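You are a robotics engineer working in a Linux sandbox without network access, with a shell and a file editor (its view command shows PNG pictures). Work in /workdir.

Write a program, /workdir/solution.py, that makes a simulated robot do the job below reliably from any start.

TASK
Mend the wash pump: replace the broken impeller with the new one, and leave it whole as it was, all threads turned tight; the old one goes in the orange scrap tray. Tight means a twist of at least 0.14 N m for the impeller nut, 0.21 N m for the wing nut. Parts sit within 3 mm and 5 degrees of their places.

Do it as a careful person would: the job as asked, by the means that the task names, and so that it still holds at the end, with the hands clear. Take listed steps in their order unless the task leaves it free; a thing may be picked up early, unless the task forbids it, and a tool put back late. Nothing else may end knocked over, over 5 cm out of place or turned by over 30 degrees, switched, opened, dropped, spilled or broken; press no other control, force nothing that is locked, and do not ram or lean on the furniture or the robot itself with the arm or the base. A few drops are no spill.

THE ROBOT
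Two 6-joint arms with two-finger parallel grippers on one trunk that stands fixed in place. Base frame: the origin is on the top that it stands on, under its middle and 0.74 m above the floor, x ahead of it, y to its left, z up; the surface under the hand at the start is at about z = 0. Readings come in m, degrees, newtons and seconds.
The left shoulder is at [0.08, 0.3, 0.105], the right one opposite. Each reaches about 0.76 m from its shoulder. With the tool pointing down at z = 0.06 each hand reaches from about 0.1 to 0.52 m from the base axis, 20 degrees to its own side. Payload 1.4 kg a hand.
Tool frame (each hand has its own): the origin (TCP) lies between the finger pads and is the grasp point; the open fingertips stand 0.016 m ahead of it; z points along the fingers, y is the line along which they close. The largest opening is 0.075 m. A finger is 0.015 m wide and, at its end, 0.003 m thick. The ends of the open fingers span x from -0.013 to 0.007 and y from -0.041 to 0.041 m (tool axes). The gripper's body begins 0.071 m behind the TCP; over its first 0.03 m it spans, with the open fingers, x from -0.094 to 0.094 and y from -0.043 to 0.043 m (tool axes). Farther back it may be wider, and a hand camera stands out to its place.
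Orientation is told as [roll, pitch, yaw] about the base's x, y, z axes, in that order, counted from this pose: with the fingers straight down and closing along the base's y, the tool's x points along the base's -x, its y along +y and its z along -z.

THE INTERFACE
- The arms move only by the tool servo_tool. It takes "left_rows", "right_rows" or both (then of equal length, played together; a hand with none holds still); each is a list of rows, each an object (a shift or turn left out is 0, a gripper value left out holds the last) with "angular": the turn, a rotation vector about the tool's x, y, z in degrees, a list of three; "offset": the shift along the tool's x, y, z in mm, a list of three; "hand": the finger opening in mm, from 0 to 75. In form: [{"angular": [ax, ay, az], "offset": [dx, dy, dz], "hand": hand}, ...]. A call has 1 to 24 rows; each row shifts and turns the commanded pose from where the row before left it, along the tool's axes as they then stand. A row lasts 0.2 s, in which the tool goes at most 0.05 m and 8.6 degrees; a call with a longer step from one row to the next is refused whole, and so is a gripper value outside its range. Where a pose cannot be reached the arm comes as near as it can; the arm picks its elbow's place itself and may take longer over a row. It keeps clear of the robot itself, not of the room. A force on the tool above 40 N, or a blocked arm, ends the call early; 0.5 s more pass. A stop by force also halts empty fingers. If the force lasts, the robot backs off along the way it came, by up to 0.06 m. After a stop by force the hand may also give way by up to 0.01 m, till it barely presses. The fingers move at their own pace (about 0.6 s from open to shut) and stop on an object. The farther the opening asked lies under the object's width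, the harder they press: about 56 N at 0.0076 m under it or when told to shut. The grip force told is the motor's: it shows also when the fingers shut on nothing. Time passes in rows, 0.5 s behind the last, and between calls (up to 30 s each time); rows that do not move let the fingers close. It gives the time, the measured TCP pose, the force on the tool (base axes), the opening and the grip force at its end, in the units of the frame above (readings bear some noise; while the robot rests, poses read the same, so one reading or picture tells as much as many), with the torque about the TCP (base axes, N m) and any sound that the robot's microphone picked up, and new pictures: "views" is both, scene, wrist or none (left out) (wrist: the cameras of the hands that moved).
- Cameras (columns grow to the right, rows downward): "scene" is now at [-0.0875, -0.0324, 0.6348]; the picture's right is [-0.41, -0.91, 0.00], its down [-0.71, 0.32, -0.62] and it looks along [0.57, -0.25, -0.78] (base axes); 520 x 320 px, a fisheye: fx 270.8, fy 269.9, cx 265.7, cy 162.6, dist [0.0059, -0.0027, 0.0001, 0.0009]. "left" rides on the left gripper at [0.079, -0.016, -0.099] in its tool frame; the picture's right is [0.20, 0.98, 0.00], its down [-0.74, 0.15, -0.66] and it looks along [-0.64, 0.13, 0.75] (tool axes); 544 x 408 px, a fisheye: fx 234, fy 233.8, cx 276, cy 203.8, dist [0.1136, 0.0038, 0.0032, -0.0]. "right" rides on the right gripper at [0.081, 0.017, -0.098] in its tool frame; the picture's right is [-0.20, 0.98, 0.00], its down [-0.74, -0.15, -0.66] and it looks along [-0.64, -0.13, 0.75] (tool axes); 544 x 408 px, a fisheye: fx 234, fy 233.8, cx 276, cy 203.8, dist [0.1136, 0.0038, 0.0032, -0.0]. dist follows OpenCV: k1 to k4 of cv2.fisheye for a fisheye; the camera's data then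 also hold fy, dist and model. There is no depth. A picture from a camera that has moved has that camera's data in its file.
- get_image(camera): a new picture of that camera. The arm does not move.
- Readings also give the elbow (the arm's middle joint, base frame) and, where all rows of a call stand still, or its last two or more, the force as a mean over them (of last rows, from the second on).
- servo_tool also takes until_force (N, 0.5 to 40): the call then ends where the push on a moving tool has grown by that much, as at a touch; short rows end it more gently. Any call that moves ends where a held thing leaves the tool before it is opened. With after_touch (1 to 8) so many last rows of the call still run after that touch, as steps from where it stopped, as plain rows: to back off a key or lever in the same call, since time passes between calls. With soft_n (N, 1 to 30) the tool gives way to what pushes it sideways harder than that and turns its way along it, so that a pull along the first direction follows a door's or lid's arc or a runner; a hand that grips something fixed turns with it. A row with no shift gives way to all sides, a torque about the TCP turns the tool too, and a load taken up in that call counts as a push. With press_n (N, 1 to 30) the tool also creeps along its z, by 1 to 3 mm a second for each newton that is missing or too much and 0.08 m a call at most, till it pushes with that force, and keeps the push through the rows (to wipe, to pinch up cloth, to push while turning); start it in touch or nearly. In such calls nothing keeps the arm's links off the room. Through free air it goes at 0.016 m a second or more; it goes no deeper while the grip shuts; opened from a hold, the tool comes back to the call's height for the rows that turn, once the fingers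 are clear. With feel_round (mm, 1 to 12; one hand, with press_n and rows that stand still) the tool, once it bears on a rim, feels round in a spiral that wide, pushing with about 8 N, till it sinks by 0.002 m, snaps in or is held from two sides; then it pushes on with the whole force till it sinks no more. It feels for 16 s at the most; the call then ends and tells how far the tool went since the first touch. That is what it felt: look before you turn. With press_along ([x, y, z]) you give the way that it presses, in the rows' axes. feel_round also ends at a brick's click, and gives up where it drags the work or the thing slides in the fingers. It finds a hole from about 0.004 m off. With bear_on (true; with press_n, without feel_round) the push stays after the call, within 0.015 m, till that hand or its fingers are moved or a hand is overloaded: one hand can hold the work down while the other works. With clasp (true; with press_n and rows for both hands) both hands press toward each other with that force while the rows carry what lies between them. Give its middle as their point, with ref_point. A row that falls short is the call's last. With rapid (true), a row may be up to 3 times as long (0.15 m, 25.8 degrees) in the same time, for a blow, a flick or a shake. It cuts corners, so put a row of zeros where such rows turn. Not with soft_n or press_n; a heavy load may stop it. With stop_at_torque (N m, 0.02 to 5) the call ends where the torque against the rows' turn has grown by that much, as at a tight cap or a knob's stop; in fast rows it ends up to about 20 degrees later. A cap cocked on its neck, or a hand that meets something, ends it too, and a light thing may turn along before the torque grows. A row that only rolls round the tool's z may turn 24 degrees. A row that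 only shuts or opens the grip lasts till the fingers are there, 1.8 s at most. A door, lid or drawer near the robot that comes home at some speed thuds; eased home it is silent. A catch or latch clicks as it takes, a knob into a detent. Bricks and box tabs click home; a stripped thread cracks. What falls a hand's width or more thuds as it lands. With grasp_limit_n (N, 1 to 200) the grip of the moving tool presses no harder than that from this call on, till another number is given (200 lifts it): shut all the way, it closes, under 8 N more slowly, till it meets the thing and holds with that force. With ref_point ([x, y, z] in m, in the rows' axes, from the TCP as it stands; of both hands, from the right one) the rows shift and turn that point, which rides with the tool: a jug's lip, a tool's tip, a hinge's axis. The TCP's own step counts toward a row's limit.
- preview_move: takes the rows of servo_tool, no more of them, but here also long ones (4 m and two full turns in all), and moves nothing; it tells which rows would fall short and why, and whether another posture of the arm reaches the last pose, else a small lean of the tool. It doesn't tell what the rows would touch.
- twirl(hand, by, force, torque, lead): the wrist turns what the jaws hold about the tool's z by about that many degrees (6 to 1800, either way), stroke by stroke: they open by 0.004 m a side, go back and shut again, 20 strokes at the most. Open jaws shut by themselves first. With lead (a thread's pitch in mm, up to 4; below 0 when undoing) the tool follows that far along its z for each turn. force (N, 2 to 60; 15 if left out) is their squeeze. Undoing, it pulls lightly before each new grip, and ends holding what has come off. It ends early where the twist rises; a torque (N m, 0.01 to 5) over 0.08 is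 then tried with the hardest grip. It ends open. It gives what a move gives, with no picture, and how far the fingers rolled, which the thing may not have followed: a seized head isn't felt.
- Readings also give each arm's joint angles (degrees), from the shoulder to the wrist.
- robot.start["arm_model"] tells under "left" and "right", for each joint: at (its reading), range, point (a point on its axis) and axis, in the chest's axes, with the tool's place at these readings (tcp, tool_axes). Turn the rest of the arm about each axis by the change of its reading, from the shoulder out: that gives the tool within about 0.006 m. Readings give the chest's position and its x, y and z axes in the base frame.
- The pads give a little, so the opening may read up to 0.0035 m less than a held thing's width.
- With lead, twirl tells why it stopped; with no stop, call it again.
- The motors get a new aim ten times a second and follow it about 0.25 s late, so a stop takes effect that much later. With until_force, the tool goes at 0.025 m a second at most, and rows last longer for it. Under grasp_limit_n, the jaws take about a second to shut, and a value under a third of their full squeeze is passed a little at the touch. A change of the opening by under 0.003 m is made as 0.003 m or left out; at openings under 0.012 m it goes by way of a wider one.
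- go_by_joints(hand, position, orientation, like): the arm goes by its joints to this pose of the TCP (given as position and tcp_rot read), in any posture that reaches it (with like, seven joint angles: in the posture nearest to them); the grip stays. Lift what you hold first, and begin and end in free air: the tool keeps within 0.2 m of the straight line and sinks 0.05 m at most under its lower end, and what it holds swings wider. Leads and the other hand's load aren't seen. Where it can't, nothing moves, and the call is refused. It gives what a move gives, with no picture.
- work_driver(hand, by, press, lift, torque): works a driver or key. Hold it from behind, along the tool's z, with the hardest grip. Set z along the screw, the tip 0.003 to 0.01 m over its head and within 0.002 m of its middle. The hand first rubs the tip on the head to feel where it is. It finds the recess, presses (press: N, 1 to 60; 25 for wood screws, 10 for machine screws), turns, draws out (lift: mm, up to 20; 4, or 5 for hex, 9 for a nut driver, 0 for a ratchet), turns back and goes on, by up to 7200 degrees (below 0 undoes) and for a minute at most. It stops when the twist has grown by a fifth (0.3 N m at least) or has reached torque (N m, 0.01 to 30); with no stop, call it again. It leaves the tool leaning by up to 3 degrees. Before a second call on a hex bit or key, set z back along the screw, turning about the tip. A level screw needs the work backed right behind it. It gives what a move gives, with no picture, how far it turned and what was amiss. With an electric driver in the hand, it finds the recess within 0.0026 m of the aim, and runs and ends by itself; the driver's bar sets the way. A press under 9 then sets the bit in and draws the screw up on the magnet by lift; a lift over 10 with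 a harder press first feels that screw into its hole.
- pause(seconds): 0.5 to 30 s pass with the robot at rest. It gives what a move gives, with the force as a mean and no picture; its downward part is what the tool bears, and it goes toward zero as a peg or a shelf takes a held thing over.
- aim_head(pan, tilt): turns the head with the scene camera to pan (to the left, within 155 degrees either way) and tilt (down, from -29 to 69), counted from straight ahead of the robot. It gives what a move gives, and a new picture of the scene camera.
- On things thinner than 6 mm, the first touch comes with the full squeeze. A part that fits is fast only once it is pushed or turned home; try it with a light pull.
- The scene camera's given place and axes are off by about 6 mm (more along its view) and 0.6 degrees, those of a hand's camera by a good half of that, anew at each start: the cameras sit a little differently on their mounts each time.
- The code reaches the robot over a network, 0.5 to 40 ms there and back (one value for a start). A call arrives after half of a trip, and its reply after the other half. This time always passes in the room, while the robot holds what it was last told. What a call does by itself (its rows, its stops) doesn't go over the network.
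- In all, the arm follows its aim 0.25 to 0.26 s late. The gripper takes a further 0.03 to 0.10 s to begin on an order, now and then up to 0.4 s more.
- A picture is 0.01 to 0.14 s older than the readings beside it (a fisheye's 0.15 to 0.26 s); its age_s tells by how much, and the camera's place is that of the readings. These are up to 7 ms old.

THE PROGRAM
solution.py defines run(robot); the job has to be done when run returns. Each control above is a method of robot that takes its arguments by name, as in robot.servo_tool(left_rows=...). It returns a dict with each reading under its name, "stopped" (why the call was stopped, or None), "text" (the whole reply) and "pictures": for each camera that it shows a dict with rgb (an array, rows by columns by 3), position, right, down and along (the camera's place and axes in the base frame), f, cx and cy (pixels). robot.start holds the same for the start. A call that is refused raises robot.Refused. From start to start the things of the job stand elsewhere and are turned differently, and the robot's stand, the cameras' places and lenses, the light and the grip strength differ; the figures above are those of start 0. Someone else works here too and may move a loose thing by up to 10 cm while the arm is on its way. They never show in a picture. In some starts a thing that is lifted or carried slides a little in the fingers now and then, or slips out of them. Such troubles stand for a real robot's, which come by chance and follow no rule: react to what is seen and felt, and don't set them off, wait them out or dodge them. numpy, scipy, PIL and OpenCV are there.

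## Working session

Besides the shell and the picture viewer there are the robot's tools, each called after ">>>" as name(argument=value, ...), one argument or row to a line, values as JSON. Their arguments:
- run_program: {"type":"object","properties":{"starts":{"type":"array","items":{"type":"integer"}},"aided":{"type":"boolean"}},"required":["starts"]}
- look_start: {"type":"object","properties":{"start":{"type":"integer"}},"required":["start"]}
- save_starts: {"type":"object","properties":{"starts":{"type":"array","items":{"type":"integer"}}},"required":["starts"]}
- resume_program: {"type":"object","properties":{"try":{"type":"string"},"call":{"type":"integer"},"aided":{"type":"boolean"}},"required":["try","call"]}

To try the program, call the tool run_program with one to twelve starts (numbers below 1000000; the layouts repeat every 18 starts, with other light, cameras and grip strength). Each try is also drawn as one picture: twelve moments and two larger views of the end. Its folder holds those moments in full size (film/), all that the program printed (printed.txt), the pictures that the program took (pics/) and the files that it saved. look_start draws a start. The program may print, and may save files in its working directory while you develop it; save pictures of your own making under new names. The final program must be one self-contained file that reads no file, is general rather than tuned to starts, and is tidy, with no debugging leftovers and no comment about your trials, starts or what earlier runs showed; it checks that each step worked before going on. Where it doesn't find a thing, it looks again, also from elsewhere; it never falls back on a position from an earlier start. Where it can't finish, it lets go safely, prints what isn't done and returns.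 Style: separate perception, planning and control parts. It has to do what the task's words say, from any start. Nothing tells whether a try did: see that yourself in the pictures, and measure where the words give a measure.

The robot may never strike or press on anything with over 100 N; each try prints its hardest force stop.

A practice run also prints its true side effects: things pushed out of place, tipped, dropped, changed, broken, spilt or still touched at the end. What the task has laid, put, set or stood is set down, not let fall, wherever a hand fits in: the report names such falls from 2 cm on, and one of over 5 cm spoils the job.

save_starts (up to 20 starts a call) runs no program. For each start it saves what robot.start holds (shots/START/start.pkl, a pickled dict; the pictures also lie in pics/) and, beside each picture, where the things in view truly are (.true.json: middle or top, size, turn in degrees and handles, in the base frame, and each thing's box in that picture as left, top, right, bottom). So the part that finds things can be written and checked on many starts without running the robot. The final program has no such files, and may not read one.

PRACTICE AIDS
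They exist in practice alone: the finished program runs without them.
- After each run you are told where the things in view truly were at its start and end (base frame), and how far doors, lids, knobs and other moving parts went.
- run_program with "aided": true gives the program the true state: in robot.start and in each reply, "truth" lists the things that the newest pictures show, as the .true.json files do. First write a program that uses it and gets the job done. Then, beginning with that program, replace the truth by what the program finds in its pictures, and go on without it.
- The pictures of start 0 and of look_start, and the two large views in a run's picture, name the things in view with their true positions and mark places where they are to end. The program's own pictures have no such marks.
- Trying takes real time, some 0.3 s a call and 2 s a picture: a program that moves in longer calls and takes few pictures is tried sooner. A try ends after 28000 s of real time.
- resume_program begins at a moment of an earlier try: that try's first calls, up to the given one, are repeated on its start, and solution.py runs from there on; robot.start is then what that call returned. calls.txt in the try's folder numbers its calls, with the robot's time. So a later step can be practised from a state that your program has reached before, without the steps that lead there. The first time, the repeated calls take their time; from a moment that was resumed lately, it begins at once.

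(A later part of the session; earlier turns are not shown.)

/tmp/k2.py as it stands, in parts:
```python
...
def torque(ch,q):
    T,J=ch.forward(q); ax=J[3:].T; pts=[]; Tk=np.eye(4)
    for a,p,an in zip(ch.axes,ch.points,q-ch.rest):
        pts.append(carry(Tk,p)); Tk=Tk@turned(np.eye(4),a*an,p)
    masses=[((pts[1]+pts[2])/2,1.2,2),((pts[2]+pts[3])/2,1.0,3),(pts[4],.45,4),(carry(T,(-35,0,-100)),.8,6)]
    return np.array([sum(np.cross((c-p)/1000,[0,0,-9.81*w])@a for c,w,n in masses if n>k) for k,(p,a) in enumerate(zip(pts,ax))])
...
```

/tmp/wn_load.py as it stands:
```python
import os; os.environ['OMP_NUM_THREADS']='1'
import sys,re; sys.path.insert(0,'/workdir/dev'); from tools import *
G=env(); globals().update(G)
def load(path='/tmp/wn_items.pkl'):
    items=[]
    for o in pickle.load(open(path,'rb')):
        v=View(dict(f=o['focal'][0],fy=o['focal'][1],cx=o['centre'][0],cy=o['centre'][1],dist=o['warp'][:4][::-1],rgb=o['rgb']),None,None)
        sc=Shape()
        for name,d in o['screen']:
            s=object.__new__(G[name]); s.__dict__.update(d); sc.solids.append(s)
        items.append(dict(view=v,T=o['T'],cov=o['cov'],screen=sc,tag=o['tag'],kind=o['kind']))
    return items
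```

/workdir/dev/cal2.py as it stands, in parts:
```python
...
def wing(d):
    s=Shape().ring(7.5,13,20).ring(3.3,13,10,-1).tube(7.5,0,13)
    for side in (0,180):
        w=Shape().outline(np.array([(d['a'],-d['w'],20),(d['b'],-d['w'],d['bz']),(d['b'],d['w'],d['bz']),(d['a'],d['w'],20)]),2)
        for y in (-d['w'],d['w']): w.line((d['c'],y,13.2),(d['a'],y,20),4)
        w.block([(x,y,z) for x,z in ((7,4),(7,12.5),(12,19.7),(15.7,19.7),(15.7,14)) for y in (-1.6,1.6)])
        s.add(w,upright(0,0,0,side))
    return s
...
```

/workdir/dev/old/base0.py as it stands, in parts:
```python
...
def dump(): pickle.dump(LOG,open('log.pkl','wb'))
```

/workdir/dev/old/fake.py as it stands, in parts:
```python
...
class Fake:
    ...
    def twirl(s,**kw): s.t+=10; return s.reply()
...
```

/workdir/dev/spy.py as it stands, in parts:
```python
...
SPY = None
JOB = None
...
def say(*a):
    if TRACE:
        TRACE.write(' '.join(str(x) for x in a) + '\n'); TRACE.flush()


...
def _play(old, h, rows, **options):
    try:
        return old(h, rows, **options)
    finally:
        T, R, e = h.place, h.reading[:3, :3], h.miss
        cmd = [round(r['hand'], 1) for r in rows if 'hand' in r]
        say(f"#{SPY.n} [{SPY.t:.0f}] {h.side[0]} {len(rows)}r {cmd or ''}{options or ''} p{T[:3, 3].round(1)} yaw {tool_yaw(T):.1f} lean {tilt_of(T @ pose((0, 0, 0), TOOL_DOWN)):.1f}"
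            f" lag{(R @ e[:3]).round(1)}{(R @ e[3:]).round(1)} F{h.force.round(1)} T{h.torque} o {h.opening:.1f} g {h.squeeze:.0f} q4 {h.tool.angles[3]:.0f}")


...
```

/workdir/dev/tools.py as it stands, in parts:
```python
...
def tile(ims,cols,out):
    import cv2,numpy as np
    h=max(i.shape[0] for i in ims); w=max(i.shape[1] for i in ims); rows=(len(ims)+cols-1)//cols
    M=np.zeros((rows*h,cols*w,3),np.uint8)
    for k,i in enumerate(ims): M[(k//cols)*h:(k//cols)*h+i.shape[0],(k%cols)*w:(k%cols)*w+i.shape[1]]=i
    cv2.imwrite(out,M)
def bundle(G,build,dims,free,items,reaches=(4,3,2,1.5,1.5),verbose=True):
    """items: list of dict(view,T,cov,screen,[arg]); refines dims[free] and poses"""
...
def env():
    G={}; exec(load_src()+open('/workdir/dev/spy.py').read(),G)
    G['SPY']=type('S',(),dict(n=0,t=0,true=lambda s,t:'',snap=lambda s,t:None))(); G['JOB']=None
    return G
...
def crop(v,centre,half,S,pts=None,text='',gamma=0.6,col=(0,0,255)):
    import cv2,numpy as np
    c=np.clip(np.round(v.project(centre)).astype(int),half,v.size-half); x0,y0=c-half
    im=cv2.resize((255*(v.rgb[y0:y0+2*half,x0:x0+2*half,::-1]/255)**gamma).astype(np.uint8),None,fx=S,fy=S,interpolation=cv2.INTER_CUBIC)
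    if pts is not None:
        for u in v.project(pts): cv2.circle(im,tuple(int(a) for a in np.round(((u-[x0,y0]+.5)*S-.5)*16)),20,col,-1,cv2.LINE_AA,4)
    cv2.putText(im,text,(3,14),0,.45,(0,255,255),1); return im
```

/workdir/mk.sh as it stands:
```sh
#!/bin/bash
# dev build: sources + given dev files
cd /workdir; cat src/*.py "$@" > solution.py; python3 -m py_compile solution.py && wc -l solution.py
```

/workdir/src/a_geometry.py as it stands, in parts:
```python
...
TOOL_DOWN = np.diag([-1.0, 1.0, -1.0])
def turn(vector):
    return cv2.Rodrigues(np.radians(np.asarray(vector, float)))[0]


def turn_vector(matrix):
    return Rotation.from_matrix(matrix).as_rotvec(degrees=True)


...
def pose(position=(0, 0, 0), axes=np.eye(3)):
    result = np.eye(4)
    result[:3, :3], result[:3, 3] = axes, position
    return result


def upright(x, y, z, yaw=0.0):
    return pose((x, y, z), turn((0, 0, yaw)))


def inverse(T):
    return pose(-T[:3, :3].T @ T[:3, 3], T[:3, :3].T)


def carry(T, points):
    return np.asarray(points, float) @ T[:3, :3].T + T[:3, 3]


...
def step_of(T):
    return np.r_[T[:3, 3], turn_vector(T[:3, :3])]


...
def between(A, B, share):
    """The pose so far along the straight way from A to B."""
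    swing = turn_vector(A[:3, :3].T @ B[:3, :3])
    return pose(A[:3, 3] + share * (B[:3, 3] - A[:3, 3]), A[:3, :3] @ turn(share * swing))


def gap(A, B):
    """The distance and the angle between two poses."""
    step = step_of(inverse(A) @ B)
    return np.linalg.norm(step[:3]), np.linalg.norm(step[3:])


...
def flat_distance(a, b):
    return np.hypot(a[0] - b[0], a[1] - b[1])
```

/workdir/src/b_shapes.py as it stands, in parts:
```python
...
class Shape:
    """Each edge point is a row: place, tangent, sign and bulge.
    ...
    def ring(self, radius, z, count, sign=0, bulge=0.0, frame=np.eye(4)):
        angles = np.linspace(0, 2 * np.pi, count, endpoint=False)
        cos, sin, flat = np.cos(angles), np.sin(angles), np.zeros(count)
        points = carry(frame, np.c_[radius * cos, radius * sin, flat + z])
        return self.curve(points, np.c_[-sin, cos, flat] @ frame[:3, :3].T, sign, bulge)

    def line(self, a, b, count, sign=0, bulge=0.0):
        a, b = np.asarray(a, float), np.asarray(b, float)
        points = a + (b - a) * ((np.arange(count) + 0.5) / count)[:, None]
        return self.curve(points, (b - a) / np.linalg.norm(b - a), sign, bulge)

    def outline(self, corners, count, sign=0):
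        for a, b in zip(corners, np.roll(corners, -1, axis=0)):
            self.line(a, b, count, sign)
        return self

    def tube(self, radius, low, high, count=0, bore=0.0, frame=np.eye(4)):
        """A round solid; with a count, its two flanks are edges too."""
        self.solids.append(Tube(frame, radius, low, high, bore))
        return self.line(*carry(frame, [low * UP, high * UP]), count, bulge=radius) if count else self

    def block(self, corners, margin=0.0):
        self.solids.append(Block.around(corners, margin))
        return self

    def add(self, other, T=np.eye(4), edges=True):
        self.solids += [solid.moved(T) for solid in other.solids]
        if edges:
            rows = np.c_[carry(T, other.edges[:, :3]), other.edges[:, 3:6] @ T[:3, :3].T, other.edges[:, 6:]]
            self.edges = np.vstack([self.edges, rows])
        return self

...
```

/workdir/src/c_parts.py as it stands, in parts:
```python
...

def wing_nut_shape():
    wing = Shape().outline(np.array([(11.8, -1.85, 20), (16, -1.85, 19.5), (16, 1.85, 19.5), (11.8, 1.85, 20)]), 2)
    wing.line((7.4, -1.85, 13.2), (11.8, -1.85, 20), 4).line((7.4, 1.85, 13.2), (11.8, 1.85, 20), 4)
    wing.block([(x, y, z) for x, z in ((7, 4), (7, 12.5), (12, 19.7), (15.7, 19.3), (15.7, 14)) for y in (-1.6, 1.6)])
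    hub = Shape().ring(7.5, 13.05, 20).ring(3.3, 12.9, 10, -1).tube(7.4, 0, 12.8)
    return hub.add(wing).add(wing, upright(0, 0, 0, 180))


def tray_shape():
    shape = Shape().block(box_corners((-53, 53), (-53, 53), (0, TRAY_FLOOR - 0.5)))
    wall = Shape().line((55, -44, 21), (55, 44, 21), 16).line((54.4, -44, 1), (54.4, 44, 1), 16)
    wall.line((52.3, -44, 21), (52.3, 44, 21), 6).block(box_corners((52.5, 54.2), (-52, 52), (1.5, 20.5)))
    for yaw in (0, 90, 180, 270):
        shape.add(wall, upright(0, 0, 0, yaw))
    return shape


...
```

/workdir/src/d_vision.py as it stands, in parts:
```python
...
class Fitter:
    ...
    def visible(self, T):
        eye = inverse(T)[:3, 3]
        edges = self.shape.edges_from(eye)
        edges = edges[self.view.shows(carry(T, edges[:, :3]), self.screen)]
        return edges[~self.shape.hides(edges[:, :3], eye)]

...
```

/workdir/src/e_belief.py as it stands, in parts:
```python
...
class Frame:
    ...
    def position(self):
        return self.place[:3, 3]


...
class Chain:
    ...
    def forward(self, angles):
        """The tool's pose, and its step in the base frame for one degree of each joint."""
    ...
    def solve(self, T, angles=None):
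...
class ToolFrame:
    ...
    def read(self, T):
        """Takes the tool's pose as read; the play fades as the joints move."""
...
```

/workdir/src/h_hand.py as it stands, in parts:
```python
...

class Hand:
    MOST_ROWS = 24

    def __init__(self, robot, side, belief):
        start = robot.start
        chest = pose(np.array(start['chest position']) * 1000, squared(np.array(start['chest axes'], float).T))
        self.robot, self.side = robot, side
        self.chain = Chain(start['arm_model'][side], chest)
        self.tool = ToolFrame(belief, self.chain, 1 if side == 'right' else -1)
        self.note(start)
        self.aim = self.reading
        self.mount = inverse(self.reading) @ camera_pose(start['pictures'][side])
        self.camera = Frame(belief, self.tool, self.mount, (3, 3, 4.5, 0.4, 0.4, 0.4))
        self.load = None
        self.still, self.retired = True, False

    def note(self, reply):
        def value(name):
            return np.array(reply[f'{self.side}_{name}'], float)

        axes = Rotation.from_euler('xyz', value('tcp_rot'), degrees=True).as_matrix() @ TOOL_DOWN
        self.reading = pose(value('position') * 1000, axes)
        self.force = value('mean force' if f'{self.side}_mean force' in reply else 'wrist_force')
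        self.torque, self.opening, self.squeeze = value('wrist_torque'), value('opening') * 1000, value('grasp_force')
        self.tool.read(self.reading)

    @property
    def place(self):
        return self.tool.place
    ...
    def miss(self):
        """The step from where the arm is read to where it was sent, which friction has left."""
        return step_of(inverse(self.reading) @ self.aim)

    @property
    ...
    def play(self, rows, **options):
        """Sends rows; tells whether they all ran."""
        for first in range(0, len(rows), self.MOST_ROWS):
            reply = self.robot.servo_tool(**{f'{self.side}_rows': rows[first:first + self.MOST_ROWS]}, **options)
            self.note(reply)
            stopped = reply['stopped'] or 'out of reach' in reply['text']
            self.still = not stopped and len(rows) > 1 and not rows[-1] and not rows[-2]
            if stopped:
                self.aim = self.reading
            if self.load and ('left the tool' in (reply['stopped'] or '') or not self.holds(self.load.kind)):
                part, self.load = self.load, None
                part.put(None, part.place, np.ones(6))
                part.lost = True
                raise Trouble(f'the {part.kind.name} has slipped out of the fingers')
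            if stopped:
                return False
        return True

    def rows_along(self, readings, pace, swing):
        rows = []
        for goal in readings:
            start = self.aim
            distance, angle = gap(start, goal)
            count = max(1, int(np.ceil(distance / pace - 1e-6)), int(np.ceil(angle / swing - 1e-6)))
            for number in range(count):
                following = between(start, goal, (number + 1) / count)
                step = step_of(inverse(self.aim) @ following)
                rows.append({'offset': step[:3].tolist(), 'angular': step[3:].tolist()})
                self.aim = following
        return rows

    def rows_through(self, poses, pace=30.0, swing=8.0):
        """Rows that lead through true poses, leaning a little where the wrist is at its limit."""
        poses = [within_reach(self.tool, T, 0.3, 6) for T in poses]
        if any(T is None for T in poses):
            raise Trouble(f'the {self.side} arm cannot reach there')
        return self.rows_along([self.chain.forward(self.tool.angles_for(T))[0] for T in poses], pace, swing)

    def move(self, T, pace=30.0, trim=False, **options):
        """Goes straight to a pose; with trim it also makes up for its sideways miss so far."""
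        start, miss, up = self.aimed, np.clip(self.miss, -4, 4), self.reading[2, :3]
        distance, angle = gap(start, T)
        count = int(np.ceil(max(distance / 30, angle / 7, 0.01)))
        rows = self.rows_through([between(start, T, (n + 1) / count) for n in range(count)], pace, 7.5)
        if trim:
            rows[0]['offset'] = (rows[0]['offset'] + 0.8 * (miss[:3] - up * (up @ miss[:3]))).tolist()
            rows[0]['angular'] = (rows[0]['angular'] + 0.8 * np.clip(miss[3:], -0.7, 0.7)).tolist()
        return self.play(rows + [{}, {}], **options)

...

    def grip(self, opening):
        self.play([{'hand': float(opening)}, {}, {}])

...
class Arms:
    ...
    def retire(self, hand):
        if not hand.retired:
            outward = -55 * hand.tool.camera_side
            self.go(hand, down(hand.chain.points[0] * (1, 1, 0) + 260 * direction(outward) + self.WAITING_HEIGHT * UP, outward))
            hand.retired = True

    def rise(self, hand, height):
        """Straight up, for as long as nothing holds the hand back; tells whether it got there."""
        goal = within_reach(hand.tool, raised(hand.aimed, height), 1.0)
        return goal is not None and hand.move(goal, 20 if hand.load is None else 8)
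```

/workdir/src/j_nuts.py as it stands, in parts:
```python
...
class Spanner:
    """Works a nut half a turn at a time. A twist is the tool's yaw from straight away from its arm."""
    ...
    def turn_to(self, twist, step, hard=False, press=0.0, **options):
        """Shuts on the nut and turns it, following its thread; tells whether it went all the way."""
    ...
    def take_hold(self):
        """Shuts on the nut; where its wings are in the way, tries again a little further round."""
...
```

View /workdir/v/crops.png

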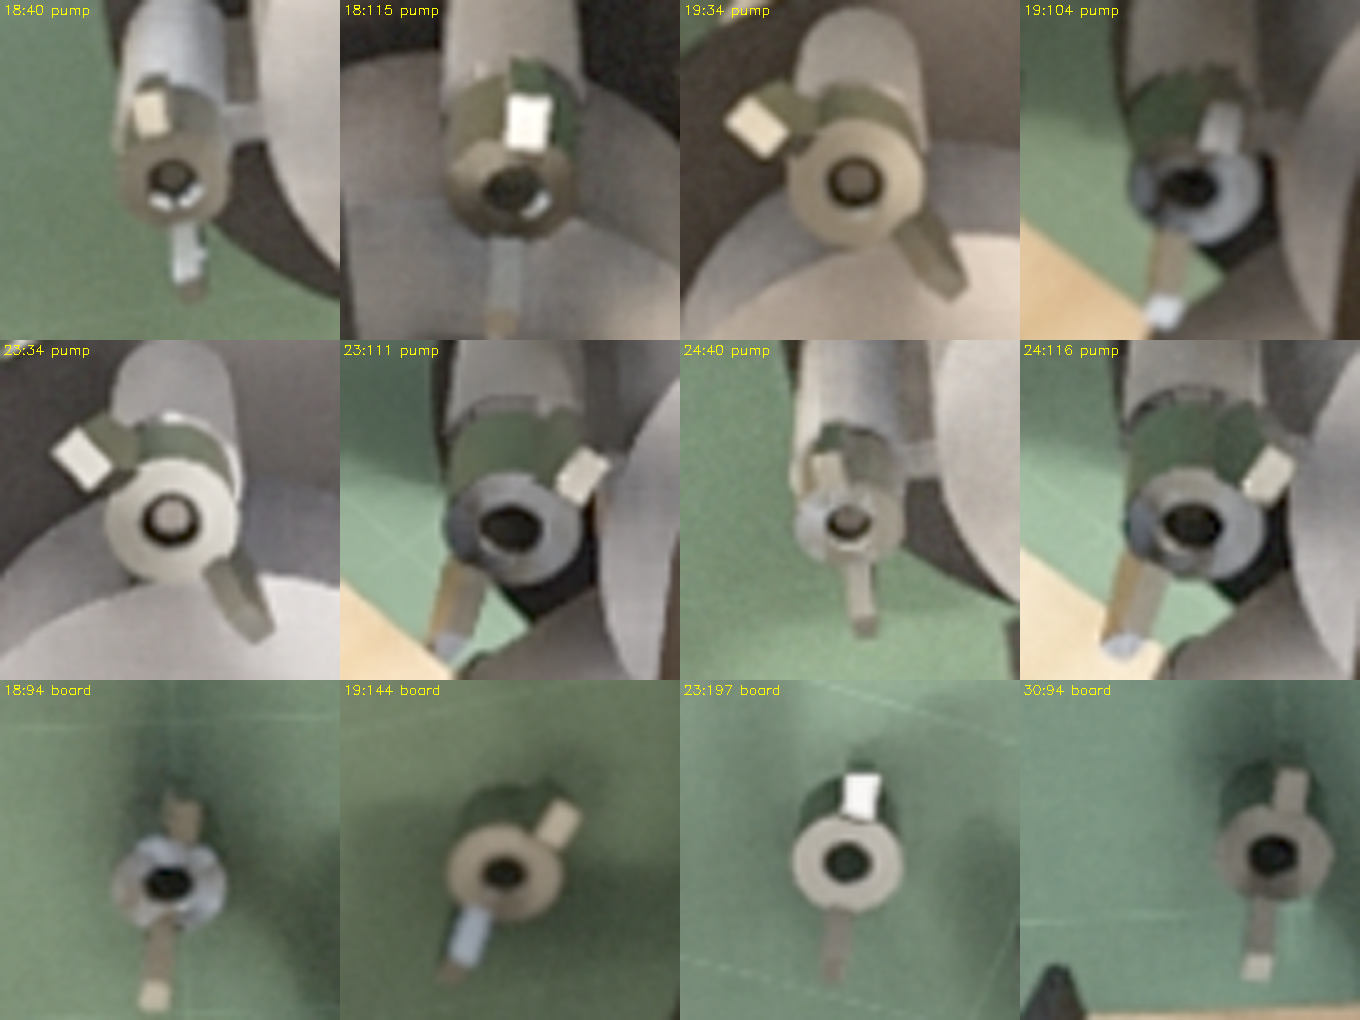

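```bash
cd /workdir; cat > /tmp/wn_fit.py <<'E'
exec(open('/tmp/wn_load.py').read())
items=load()
def build(d):
    t=d['t']; wing=Shape().outline(np.array([(d['r2'],-t,d['z2']),(d['r3'],-t,d['z3']),(d['r3'],t,d['z3']),(d['r2'],t,d['z2'])]),3)
    for y in (-t,t):
        wing.line((d['r1'],y,13.2),(d['r2'],y,d['z2']),4).line((d['r4'],y,d['z4']),(d['r3'],y,d['z3']),4)
    wing.block([(x,y,z) for x,z in ((6,4),(6,10.5),(11.6,19.3),(15.4,17.3),(9,3.5)) for y in (-1.7,1.7)])
    hub=Shape().ring(d['R'],d['H'],20).ring(d['b'],d['h'],10,-1).ring(d['F'],d['f'],20).tube(7.3,0.3,12.7)
    return hub.add(wing).add(wing,upright(0,0,0,180))
dims=dict(t=1.9,r1=7.4,r2=11.5,z2=20,r3=16,z3=17.8,r4=9.8,z4=4,R=7.5,H=13.05,b=3.3,h=12.9,F=7.5,f=0)
items=[i for i in items if i['kind']!='pump']+[i for i in items if i['kind']=='pump'][::2]
bundle(G,build,dims,[k for k in dims if k!='z4'],items,(3,2,2,1.5,1.5))
for k in ('held','pump','board'): print(k,np.round(np.percentile([i['fit'].support for i in items if i['kind']==k],[0,10,50,90]),2))
pickle.dump(dims,open('/tmp/wn_dims.pkl','wb'))
ims=[]
for it in [i for i in items if i['kind']=='held'][::3][:8]+[i for i in items if i['kind']=='pump'][::14][:4]:
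    ims.append(crop(it['view'],carry(it['T'],(0,0,10)),34,5,carry(it['T'],it['F'].visible(it['T'])[:,:3]),it['tag']+f" {it['fit'].support:.2f}"))
tile(ims,4,'/workdir/v/crops.png')
E
time python3 /tmp/wn_fit.py
```

```text
0.582 {'t': 1.84, 'r1': 7.3, 'r2': 11.24, 'z2': 20.12, 'r3': 16.11, 'z3': 18.66, 'r4': 10.01, 'R': 7.45, 'H': 13.14, 'b': 3.2, 'h': 12.75, 'F': 7.55, 'f': 0.13}
0.634 {'t': 1.82, 'r1': 7.22, 'r2': 11.12, 'z2': 20.23, 'r3': 16.13, 'z3': 19.02, 'r4': 10.22, 'R': 7.45, 'H': 13.2, 'b': 3.16, 'h': 12.73, 'F': 7.55, 'f': 0.27}
0.649 {'t': 1.81, 'r1': 7.19, 'r2': 11.06, 'z2': 20.27, 'r3': 16.12, 'z3': 19.12, 'r4': 10.49, 'R': 7.45, 'H': 13.19, 'b': 3.14, 'h': 12.68, 'F': 7.55, 'f': 0.31}
0.66 {'t': 1.8, 'r1': 7.14, 'r2': 11.02, 'z2': 20.29, 'r3': 16.12, 'z3': 19.14, 'r4': 10.82, 'R': 7.45, 'H': 13.2, 'b': 3.12, 'h': 12.66, 'F': 7.53, 'f': 0.32}
0.666 {'t': 1.79, 'r1': 7.11, 'r2': 11.0, 'z2': 20.3, 'r3': 16.12, 'z3': 19.15, 'r4': 11.21, 'R': 7.45, 'H': 13.19, 'b': 3.11, 'h': 12.63, 'F': 7.52, 'f': 0.31}
sd {'t': 0.01, 'r1': 0.09, 'r2': 0.03, 'z2': 0.1, 'r3': 0.03, 'z3': 0.1, 'r4': 0.11, 'R': 0.02, 'H': 0.1, 'b': 0.02, 'h': 0.11, 'F': 0.04, 'f': 0.15}
held [0.57 0.6  0.68 0.75]
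pump [0.55 0.61 0.67 0.71]
board [0.21 0.37 0.71 0.77]
real	0m5.983s
user	0m5.539s
sys	0m0.422s
```

```bash
cd /workdir; sed -i 's/^dims=dict.*/dims=dict(t=1.8,r1=7.1,r2=11.,z2=20.3,r3=16.1,z3=19.1,r4=12,z4=4,R=7.45,H=13.2,b=3.1,h=12.7,F=7.5,f=0.3)/; s/(3,2,2,1.5,1.5)/(3,3,3,2,2,2,1.5,1.5,1.5)/; s/(11.6,19.3),(15.4,17.3),(9,3.5)/(11.3,19.7),(15.6,18.7),(11,3.5)/' /tmp/wn_fit.py; python3 /tmp/wn_fit.py | tail -6
```

```text
0.703 {'t': 1.78, 'r1': 6.92, 'r2': 10.98, 'z2': 20.32, 'r3': 16.12, 'z3': 19.15, 'r4': 12.06, 'R': 7.45, 'H': 13.21, 'b': 3.09, 'h': 12.61, 'F': 7.61, 'f': 0.54}
0.703 {'t': 1.79, 'r1': 6.9, 'r2': 10.98, 'z2': 20.32, 'r3': 16.12, 'z3': 19.15, 'r4': 12.07, 'R': 7.45, 'H': 13.21, 'b': 3.09, 'h': 12.61, 'F': 7.59, 'f': 0.51}
sd {'t': 0.01, 'r1': 0.08, 'r2': 0.03, 'z2': 0.1, 'r3': 0.03, 'z3': 0.1, 'r4': 0.09, 'R': 0.02, 'H': 0.1, 'b': 0.02, 'h': 0.11, 'F': 0.04, 'f': 0.15}
held [0.6  0.63 0.72 0.81]
pump [0.58 0.65 0.71 0.75]
board [0.19 0.6  0.72 0.8 ]
```

View /workdir/v/crops.png

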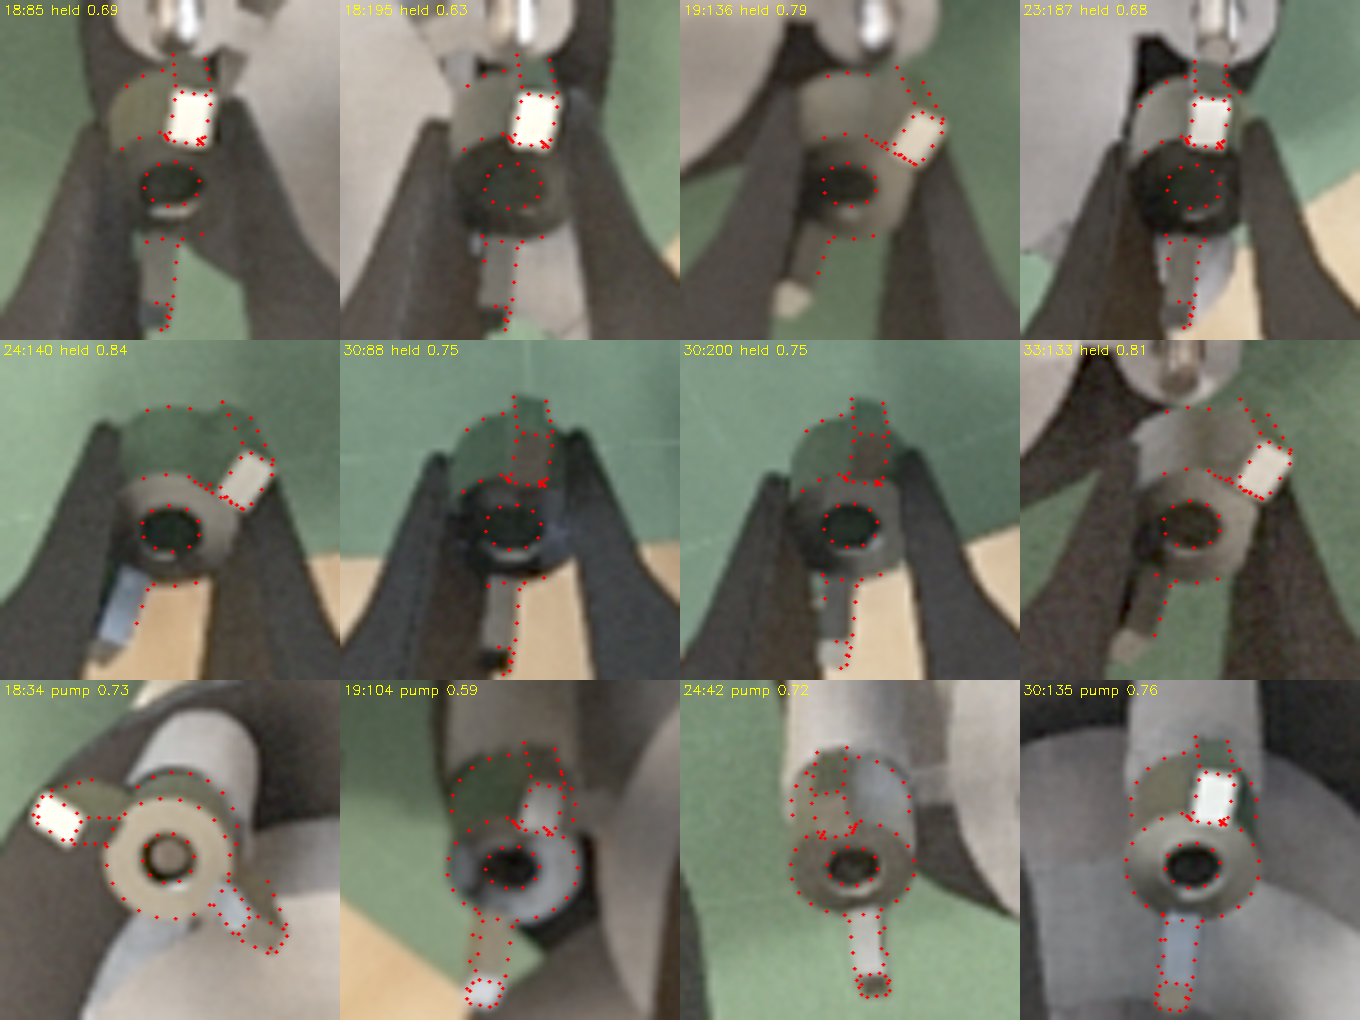

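```bash
cd /workdir; python3 - <<'E'
s=open('src/c_parts.py').read()
a=s.index('def wing_nut_shape'); b=s.index('def tray_shape')
s=s[:a]+'''def wing_nut_shape():
    wing = Shape().outline(np.array([(11, -1.8, 20.3), (16.1, -1.8, 19.15), (16.1, 1.8, 19.15), (11, 1.8, 20.3)]), 3)
    for y in (-1.8, 1.8):
        wing.line((6.9, y, 13.2), (11, y, 20.3), 4).line((12.8, y, 6.8), (16.1, y, 19.15), 3)
    wing.block([(x, y, z) for x, z in ((6, 4), (6, 10.5), (11.3, 19.7), (15.6, 18.7), (11.8, 5)) for y in (-1.7, 1.7)])
    hub = Shape().ring(7.45, 13.2, 20).ring(3.1, 12.6, 10, -1).ring(7.55, 0.4, 20).tube(7.3, 0.3, 12.7)
    return hub.add(wing).add(wing, upright(0, 0, 0, 180))


'''+s[b:]
open('src/c_parts.py','w').write(s)
E
time python3 /tmp/held.py | cut -c1-2500
```

```text
wing nut 36 19:195 0.57/0.74 !! [ 0.5  0.  14.8]->[-0.2  0.  15.1] tilt [-0. -0.]->[ 4. -0.] | 24:197 0.56/0.76 !! [ 0.5 -0.  13.7]->[-0.3  0.1 13.9] tilt [-1. -0.]->[ 4. -0.] 

housing 12  

guide ring 12  

impeller nut 55 18:288 0.76/0.80 | 18:291 0.89/0.90 | 18:372 0.85/0.93 !! [-0.5  0.1 15.7]->[-1.4 -0.  16.8] tilt [-3. -0.]->[-3. -0.] | 18:374 0.82/0.86 | 18:376 0.87/0.90 | 18:382 0.69/0.75 | 18:384 0.66/0.74 !! [-0.7  0.  16.2]->[-1.4  0.2 16.6] tilt [-3. -0.]->[ 0. -0.] | 18:390 0.34/0.77 !! [-0.7  0.  16.3]->[-2.3  0.1 18.2] tilt [-3. -0.]->[ 2. -1.] | 18:392 0.38/0.86 !! [-0.7  0.  16.3]->[-2.5 -0.2 18.2] tilt [-3. -0.]->[4. 0.] | 18:400 0.46/0.86 !! [-0.8 -0.  16.4]->[-1.9 -0.  17.3] tilt [-3. -0.]->[5. 0.] | 19:286 0.80/0.83 | 19:290 0.85/0.85 | 19:349 0.78/0.84 | 19:352 0.70/0.76 | 19:354 0.75/0.75 | 19:363 0.62/0.80 !! [-0.4  0.1 15.7]->[-1.  -0.1 17.5] tilt [-1.  0.]->[-2. -1.] | 19:365 0.62/0.75 !! [-0.4  0.1 15.8]->[ 0.6  0.1 15.9] tilt [-1.  0.]->[-3. -0.] | 19:371 0.48/0.78 !! [-0.4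  0.1 15.8]->[-0.5  0.1 15.4] tilt [-0. -0.]->[ 5. -0.] | 19:373 0.32/0.68 !! [-0.4  0.1 15.8]->[-0.6  0.2 15.1] tilt [-0.  0.]->[ 6. -0.] | 19:381 0.52/0.61 !! [-0.5  0.1 15.9]->[-1.   0.1 16.4] tilt [-0. -0.]->[-1.  0.] | 19:383 0.25/0.72 !! [-0.5  0.1 16. ]->[ 0.5 -0.2 15.8] tilt [-0. -0.]->[1. 0.] | 19:389 0.40/0.77 !! [-0.6  0.1 16.1]->[-1.9  0.  17.8] tilt [-0. -0.]->[ 7. -0.] | 19:395 0.47/0.78 !! [-0.6  0.1 16.2]->[-1.3  0.2 16.8] tilt [-0. -0.]->[ 7. -0.] | 23:280 0.74/0.79 | 23:282 0.92/0.93 | 23:349 0.92/0.93 | 23:351 0.85/0.87 | 23:353 0.73/0.73 | 23:360 0.81/0.83 | 24:291 0.79/0.83 | 24:294 0.89/0.94 | 24:352 0.81/0.88 | 24:355 0.79/0.93 !! [-0.7  0.1 16.1]->[-2.1  0.  17.7] tilt [-1.  0.]->[ 2. -0.] | 24:357 0.68/0.87 !! [-0.7  0.1 16.1]->[-0.8  0.2 15.6] tilt [-0.  0.]->[2. 0.] | 24:365 0.72/0.78 | 24:367 0.71/0.85 !! [-0.7  0.1 16.2]->[-0.9  0.3 15.9] tilt [0. 0.]->[ 2. -0.] | 24:375 0.58/0.74 !! [-0.6  0.1 16.3]->[-0.6  0.2 14.5] tilt [0. 0.]->[5. 0.] | 24:377 0.55/0.90 !! [-0.6  0.2 16.3]->[-0.5  0.4 16. ] tilt [0. 0.]->[ 4. -0.] | 24:383 0.57/0.82 !! [-0.6  0.2 16.3]->[-1.1  0.2 17.3] tilt [ 0. -0.]->[ 3. -0.] | 24:385 0.58/0.90 !! [-0.6  0.2 16.4]->[-1.1  0.3 16.9] tilt [ 0. -0.]->[ 4. -0.] | 24:391 0.56/0.82 !! [-0.6  0.2 16.4]->[-1.2  0.2 17.2] tilt [ 0. -0.]->[ 3. -0.] | 24:395 0.52/0.83 !! [-0.6  0.2 16.5]->[ 0.7  0.3 13.6] tilt [ 0. -0.]->[5. 1.] | 24:397 0.60/0.88 !! [-0.6  0.2 16.5]->[-0.6  0.4 16.3] tilt [ 0. -0.]->[ 3. -0.] | 33:280 0.77/0.77 | 33:282 0.86/0.92 | 33:349 0.90/0.89 | 33:351 0.78/0.79 | 33:353 0.85/0.86 | 33:361 0.76/0.80 | 30:296 0.90/0.89 | 30:299 0.88/0.92 | 30:358 0.90/0.91 | 30:361 0.87/0.87 | 30:363 0.72/0.74 | 30:3

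old impeller 14 18:331 0.68/0.78 !! [ 0.2 -0.3 16.7]->[ 2.8  0.1 13.9] tilt [-2. -0.]->[-3.  0.] 

new impeller 24  

real	0m31.992s
user	0m31.227s
sys	0m0.329s
```

```bash
cd /workdir; python3 - <<'E'
s=open('src/h_hand.py').read()
s=s.replace('''class Hand:
    MOST_ROWS = 24
''','''class Hand:
    """The aim is the reading that the arm should come to; the command is the aim plus a trim against friction."""

    MOST_ROWS = 24
    MOST_TRIM = np.array([6, 6, 6, 1.5, 1.5, 1.5])
''')
s=s.replace('''        self.aim = self.reading
        self.mount =''','''        self.aim = self.command = self.reading
        self.trim = np.zeros(6)
        self.mount =''')
s=s.replace('''        self.still, self.retired = True, False
''','''        self.still, self.retired, self.adrift = True, False, False
''')
s=s.replace('''        """The step from where the arm is read to where it was sent, which friction has left."""
        return step_of(inverse(self.reading) @ self.aim)
''','''        """The shift and the turn, in the base's axes, that friction has left between the reading and the aim."""
        return np.r_[self.aim[:3, 3] - self.reading[:3, 3], turn_vector(self.aim[:3, :3] @ self.reading[:3, :3].T)]
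''')
s=s.replace('''            if stopped:
                self.aim = self.reading
''','''            if stopped:
                self.aim = self.command = self.reading
                self.trim, self.adrift = np.zeros(6), True
''')
a=s.index('    def rows_along'); b=s.index('    def rows_through')
s=s[:a]+'''    def rows_along(self, readings, pace, swing):
        rows = []
        for aim in readings:
            start, goal = self.command, pose(aim[:3, 3] + self.trim[:3], turn(self.trim[3:]) @ aim[:3, :3])
            distance, angle = gap(start, goal)
            count = max(1, int(np.ceil(distance / pace - 1e-6)), int(np.ceil(angle / swing - 1e-6)))
            for number in range(count):
                following = between(start, goal, (number + 1) / count)
                step = step_of(inverse(self.command) @ following)
                rows.append({'offset': step[:3].tolist(), 'angular': step[3:].tolist()})
                self.aim, self.command = aim, following
        return rows

'''+s[b:]
a=s.index('    def move(self'); b=s.index('    def grip(self')
s=s[:a]+'''    def make_up(self, shares):
        """Adds shares of the miss to the trim, which the next rows bring in."""
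        self.trim = np.clip(self.trim + self.miss * shares, -self.MOST_TRIM, self.MOST_TRIM)

    def move(self, T, pace=30.0, trim=False, **options):
        """Goes straight to a pose; with trim it also makes up for its sideways miss so far."""
        if trim:
            self.make_up((0.8, 0.8, 0, 0.8, 0.8, 0.8))
        start = self.aimed
        distance, angle = gap(start, T)
        count = int(np.ceil(max(distance / 30, angle / 7, 0.01)))
        rows = self.rows_through([between(start, T, (n + 1) / count) for n in range(count)], pace, 7.5)
        return self.play(rows + [{}, {}], **options)

    def swing(self, waypoints, opening=None):
        """Goes through joint angles, each leg straight in the joints."""
        readings, start = [], self.chain.solve(self.aim, self.tool.angles)
        self.trim = np.zeros(6)
        if self.adrift:
            self.anchor()
        for goal in waypoints:
            distance, angle = gap(self.chain.forward(start)[0], self.chain.forward(goal)[0])
            count = int(np.ceil(max(distance / 27, angle / 7.3, np.abs(goal - start).max() / 9, 0.01)))
            readings += [self.chain.forward(start + (goal - start) * (n + 1) / count)[0] for n in range(count)]
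            start = goal
        rows = self.rows_along(readings, 40.0, 8.5)
        if opening is not None:
            rows[len(rows) // 2]['hand'] = float(opening)
        return self.play(rows + [{}, {}])

    def anchor(self):
        """A stop leaves the robot's command only roughly known; this tells it the aim outright."""
        orientation = Rotation.from_matrix(self.aim[:3, :3] @ TOOL_DOWN).as_euler('xyz', degrees=True)
        self.note(self.robot.go_by_joints(hand=self.side, position=(self.aim[:3, 3] / 1000).tolist(),
                                          orientation=orientation.tolist(), like=self.joint_angles))
        self.command, self.adrift = self.aim, False

    def settle(self, tolerance=0.6, tries=2):
        """Makes up for what friction leaves between the aim and the reading."""
        for _ in range(tries):
            if np.linalg.norm(self.miss[:3]) < tolerance and np.linalg.norm(self.miss[3:]) < tolerance:
                break
            self.make_up(1)
            self.play(self.rows_along([self.aim], 10, 7.5) + [{}, {}])

'''+s[b:]
s=s.replace('''        self.tool.read(self.reading)

    @property
    def place''','''        self.joint_angles = value('joint angles').tolist()
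        self.tool.read(self.reading)

    @property
    def place''')
open('src/h_hand.py','w').write(s)

s=open('dev/spy.py').read()
s=s.replace("lag{(R @ e[:3]).round(1)}{(R @ e[3:]).round(1)}","lag{e[:3].round(1)}{e[3:].round(1)}{f' trim{h.trim.round(1)}' if h.trim.any() else ''}")
open('dev/spy.py','w').write(s)
E
cat > dev/exp_ramp.py <<'E'


def _true(s):
    ts = [t for t in SPY.truth if t['name'] == 'wing nut']
    t = min(ts, key=lambda t: flat_distance(np.array(t['centre']) * 1000, s.nut.position))
    m = [m for m in SPY.truth if m['name'] == 'wash pump motor'][0]
    return f"nut {t['yaw']} z {t['foot_top_z'][0]} pump {m['yaw']} {m['centre'][:2]}"


def _rec(s, tag):
    h = s.hand; ts = [h.torque[2]]
    for _ in range(2):
        h.play([{}]); ts.append(h.torque[2])
    line = f"R {tag} aim {s.twist:.1f} lag {h.miss[5]:.1f} T {np.mean(ts):.3f} F {h.force.round(0)} o {h.opening:.1f} {_true(s)}"
    say(line)


def _undo(s):
    h, nut = s.hand, s.nut
    s.take_hold(); h.trim[[0, 1, 3, 4, 5]] = 0
    t0 = s.twist
    _rec(s, 'hold')
    for _ in range(16):
        s.turn_to(s.twist + 3, 3, hard=True); _rec(s, 'undo')
    s.turn_to(t0 + 100, 22); _rec(s, 'free')
    h.grip(nut.kind.width + 3); h.grip(nut.kind.width - s.LIGHT)
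    s.turn_to(t0 - 70, 11.25, stop_at_torque=0.09); _rec(s, 'stop')
    if h.side == 'right' and JOB.world.pump.position[1] < -70:
        r = SPY.twirl(hand=h.side, by=40, force=20, torque=0.3); say(r['text'])
        h.note(r); h.aim = h.command = h.reading; _rec(s, 'twirl')
        h.grip(0)
    else:
        for _ in range(26):
            s.turn_to(s.twist - 2, 2, hard=True); _rec(s, 'tight')
            if abs(h.torque[2]) > 0.7: break
    for _ in range(16):
        s.turn_to(s.twist + 3, 3, hard=True); _rec(s, 'undo')
    h.grip(nut.kind.gape); JOB.arms.rise(h, 40); _rec(s, 'risen')
    say('anchor t', SPY.t, h.miss); h.anchor(); say('anchor t', SPY.t, h.miss, h.joint_angles)
    JOB.arms.retire(h); say('retired', h.miss)
    raise SystemExit


Spanner.undo = _undo
E
./mk.sh dev/spy.py dev/exp_ramp.py
```

```text
2185 solution.py
```

>>> run_program(
  starts=[18,19,23],
  aided=true,
)

```text
start 18: the program ran to its end; ended at 320 s after 288 calls; force stops 0; side effects: none; picture: runs/013_start18/film.png
truly, at the start (base frame, m): new impeller middle [0.222, -0.261, 0.015], turned 57.0 degrees; guide ring middle [0.26, -0.1, 0.091], turned -90.0 degrees; pump housing middle [0.253, -0.1, 0.104], turned -90.0 degrees; wing nut middle [0.32, -0.1, 0.12], turned -90.0 degrees; wing nut middle [0.226, -0.051, 0.12], turned -90.0 degrees; wing nut middle [0.226, -0.149, 0.12], turned -90.0 degrees; scrap top [0.229, -0.386, 0.012], turned 171.0 degrees; orange scrap tray middle [0.229, -0.386, 0.019], turned 171.0 degrees; wash pump motor middle [0.26, -0.1, 0.065], turned -90.0 degrees; pump leaflet middle [0.602, -0.124, 0.133], turned -90.0 degrees; green parts board middle [0.27, -0.1, 0.004], turned -90.0 degrees; teal t-shirt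 middle [0.311, -0.667, 0.032], its own corners (two of the hem, then the upper outer ends) [[0.315, -0.746, 0.001], [0.307, -0.674, 0.001], [0.409, -0.618, 0.001], [0.234, -0.722, 0.001]], the middle of its top edge [0.333, -0.583, 0.005], 21% lying open
truly, at the end (base frame, m): new impeller middle [0.222, -0.261, 0.015], turned 58.0 degrees; guide ring middle [0.26, -0.1, 0.091], turned -90.0 degrees; pump housing middle [0.254, -0.1, 0.104], turned -90.0 degrees; wing nut middle [0.32, -0.1, 0.12], turned -26.0 degrees; wing nut middle [0.226, -0.051, 0.12], turned -90.0 degrees; wing nut middle [0.226, -0.149, 0.12], turned -90.0 degrees; scrap top [0.229, -0.386, 0.012], turned 171.0 degrees; orange scrap tray middle [0.229, -0.386, 0.019], turned 171.0 degrees; teal t-shirt middle [0.311, -0.667, 0.032], its own corners (two of the hem, then the upper outer ends) [[0.315, -0.746, 0.001], [0.307, -0.674, 0.001], [0.409, -0.618, 0.001], [0.234, -0.722, 0.001]], the middle of its top edge [0.333, -0.583, 0.005], 21% lying open; wash pump motor middle [0.26, -0.1, 0.065], turned -90.0 degrees
Trying to take off the wing nut: the right arm cannot reach there.
Trying to take off the wing nut: the right arm cannot reach there.
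stopped on purpose
t 320 calls 288 cpu 30

start 19: the program ran to its end; ended at 377 s after 361 calls; force stops 0; side effects: none; picture: runs/013_start19/film.png
truly, at the start (base frame, m): new impeller middle [0.136, -0.203, 0.015], turned -54.0 degrees; guide ring middle [0.26, 0.0, 0.091], turned -90.0 degrees; pump housing middle [0.253, 0.0, 0.104], turned -90.0 degrees; wing nut middle [0.32, 0.0, 0.12], turned -90.0 degrees; wing nut middle [0.226, 0.049, 0.12], turned -90.0 degrees; wing nut middle [0.226, -0.049, 0.12], turned -90.0 degrees; scrap top [0.25, -0.31, 0.012], turned -90.0 degrees; orange scrap tray middle [0.25, -0.31, 0.019], turned -90.0 degrees; teal t-shirt middle [0.311, -0.567, 0.032], its own corners (two of the hem, then the upper outer ends) [[0.315, -0.646, 0.001], [0.307, -0.574, 0.001], [0.409, -0.518, 0.001], [0.234, -0.622, 0.001]], the middle of its top edge [0.333, -0.483, 0.005], 21% lying open; wash pump motor middle [0.26, 0.0, 0.065], turned -90.0 degrees; green parts board middle [0.27, 0.0, 0.004], turned -90.0 degrees; pump leaflet middle [0.595, 0.0, 0.133], turned -90.0 degrees
truly, at the end (base frame, m): new impeller middle [0.136, -0.203, 0.015], turned -54.0 degrees; guide ring middle [0.26, 0.0, 0.091], turned -90.0 degrees; pump housing middle [0.254, 0.0, 0.104], turned -90.0 degrees; impeller nut middle [0.26, 0.0, 0.099], turned -90.0 degrees; wing nut middle [0.32, 0.0, 0.12], turned -37.0 degrees; wing nut middle [0.226, 0.049, 0.12], turned -90.0 degrees; wing nut middle [0.226, -0.049, 0.12], turned -90.0 degrees; scrap top [0.25, -0.31, 0.012], turned -90.0 degrees; teal t-shirt middle [0.311, -0.567, 0.032], its own corners (two of the hem, then the upper outer ends) [[0.315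, -0.646, 0.001], [0.307, -0.574, 0.001], [0.409, -0.518, 0.001], [0.234, -0.622, 0.001]], the middle of its top edge [0.333, -0.483, 0.005], 21% lying open; orange scrap tray middle [0.25, -0.31, 0.019], turned -90.0 degrees
Trying to take off the wing nut: the right arm cannot reach there.
Trying to take off the wing nut: the right arm cannot reach there.
stopped on purpose
t 377 calls 361 cpu 31

start 23: the program ran to its end; ended at 259 s after 237 calls; force stops 0; side effects: none; picture: runs/013_start23/film.png
truly, at the start (base frame, m): new impeller middle [0.254, -0.142, 0.015], turned -99.0 degrees; pump housing middle [0.253, 0.05, 0.104], turned -90.0 degrees; wing nut middle [0.32, 0.05, 0.12], turned -90.0 degrees; wing nut middle [0.226, 0.099, 0.12], turned -90.0 degrees; wing nut middle [0.226, 0.001, 0.12], turned -90.0 degrees; scrap top [0.25, -0.26, 0.012], turned -90.0 degrees; orange scrap tray middle [0.25, -0.26, 0.019], turned -90.0 degrees; teal t-shirt middle [0.311, -0.517, 0.032], its own corners (two of the hem, then the upper outer ends) [[0.315, -0.596, 0.001], [0.307, -0.524, 0.001], [0.409, -0.468, 0.001], [0.234, -0.572, 0.001]], the middle of its top edge [0.333, -0.433, 0.005], 21% lying open; wash pump motor middle [0.26, 0.05, 0.065], turned -90.0 degrees; green parts board middle [0.27, 0.05, 0.004], turned -90.0 degrees; pump leaflet middle [0.595, 0.05, 0.133], turned -90.0 degrees
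truly, at the end (base frame, m): new impeller middle [0.254, -0.142, 0.015], turned -99.0 degrees; guide ring middle [0.26, 0.05, 0.091], turned -90.0 degrees; pump housing middle [0.253, 0.05, 0.104], turned -90.0 degrees; impeller nut middle [0.26, 0.05, 0.099], turned -90.0 degrees; wing nut middle [0.32, 0.05, 0.12], turned -91.0 degrees; wing nut middle [0.226, 0.099, 0.12], turned -90.0 degrees; wing nut middle [0.225, 0.001, 0.12], turned -90.0 degrees; scrap top [0.25, -0.26, 0.012], turned -90.0 degrees; teal t-shirt middle [0.311, -0.517, 0.032], its own corners (two of the hem, then the upper outer ends) [[0.315, -0.596, 0.001], [0.307, -0.524, 0.001], [0.409, -0.468, 0.001], [0.234, -0.572, 0.001]], the middle of its top edge [0.333, -0.433, 0.005], 21% lying open; orange scrap tray middle [0.25, -0.26, 0.019], turned -90.0 degrees
stopped on purpose
t 259 calls 237 cpu 26
```

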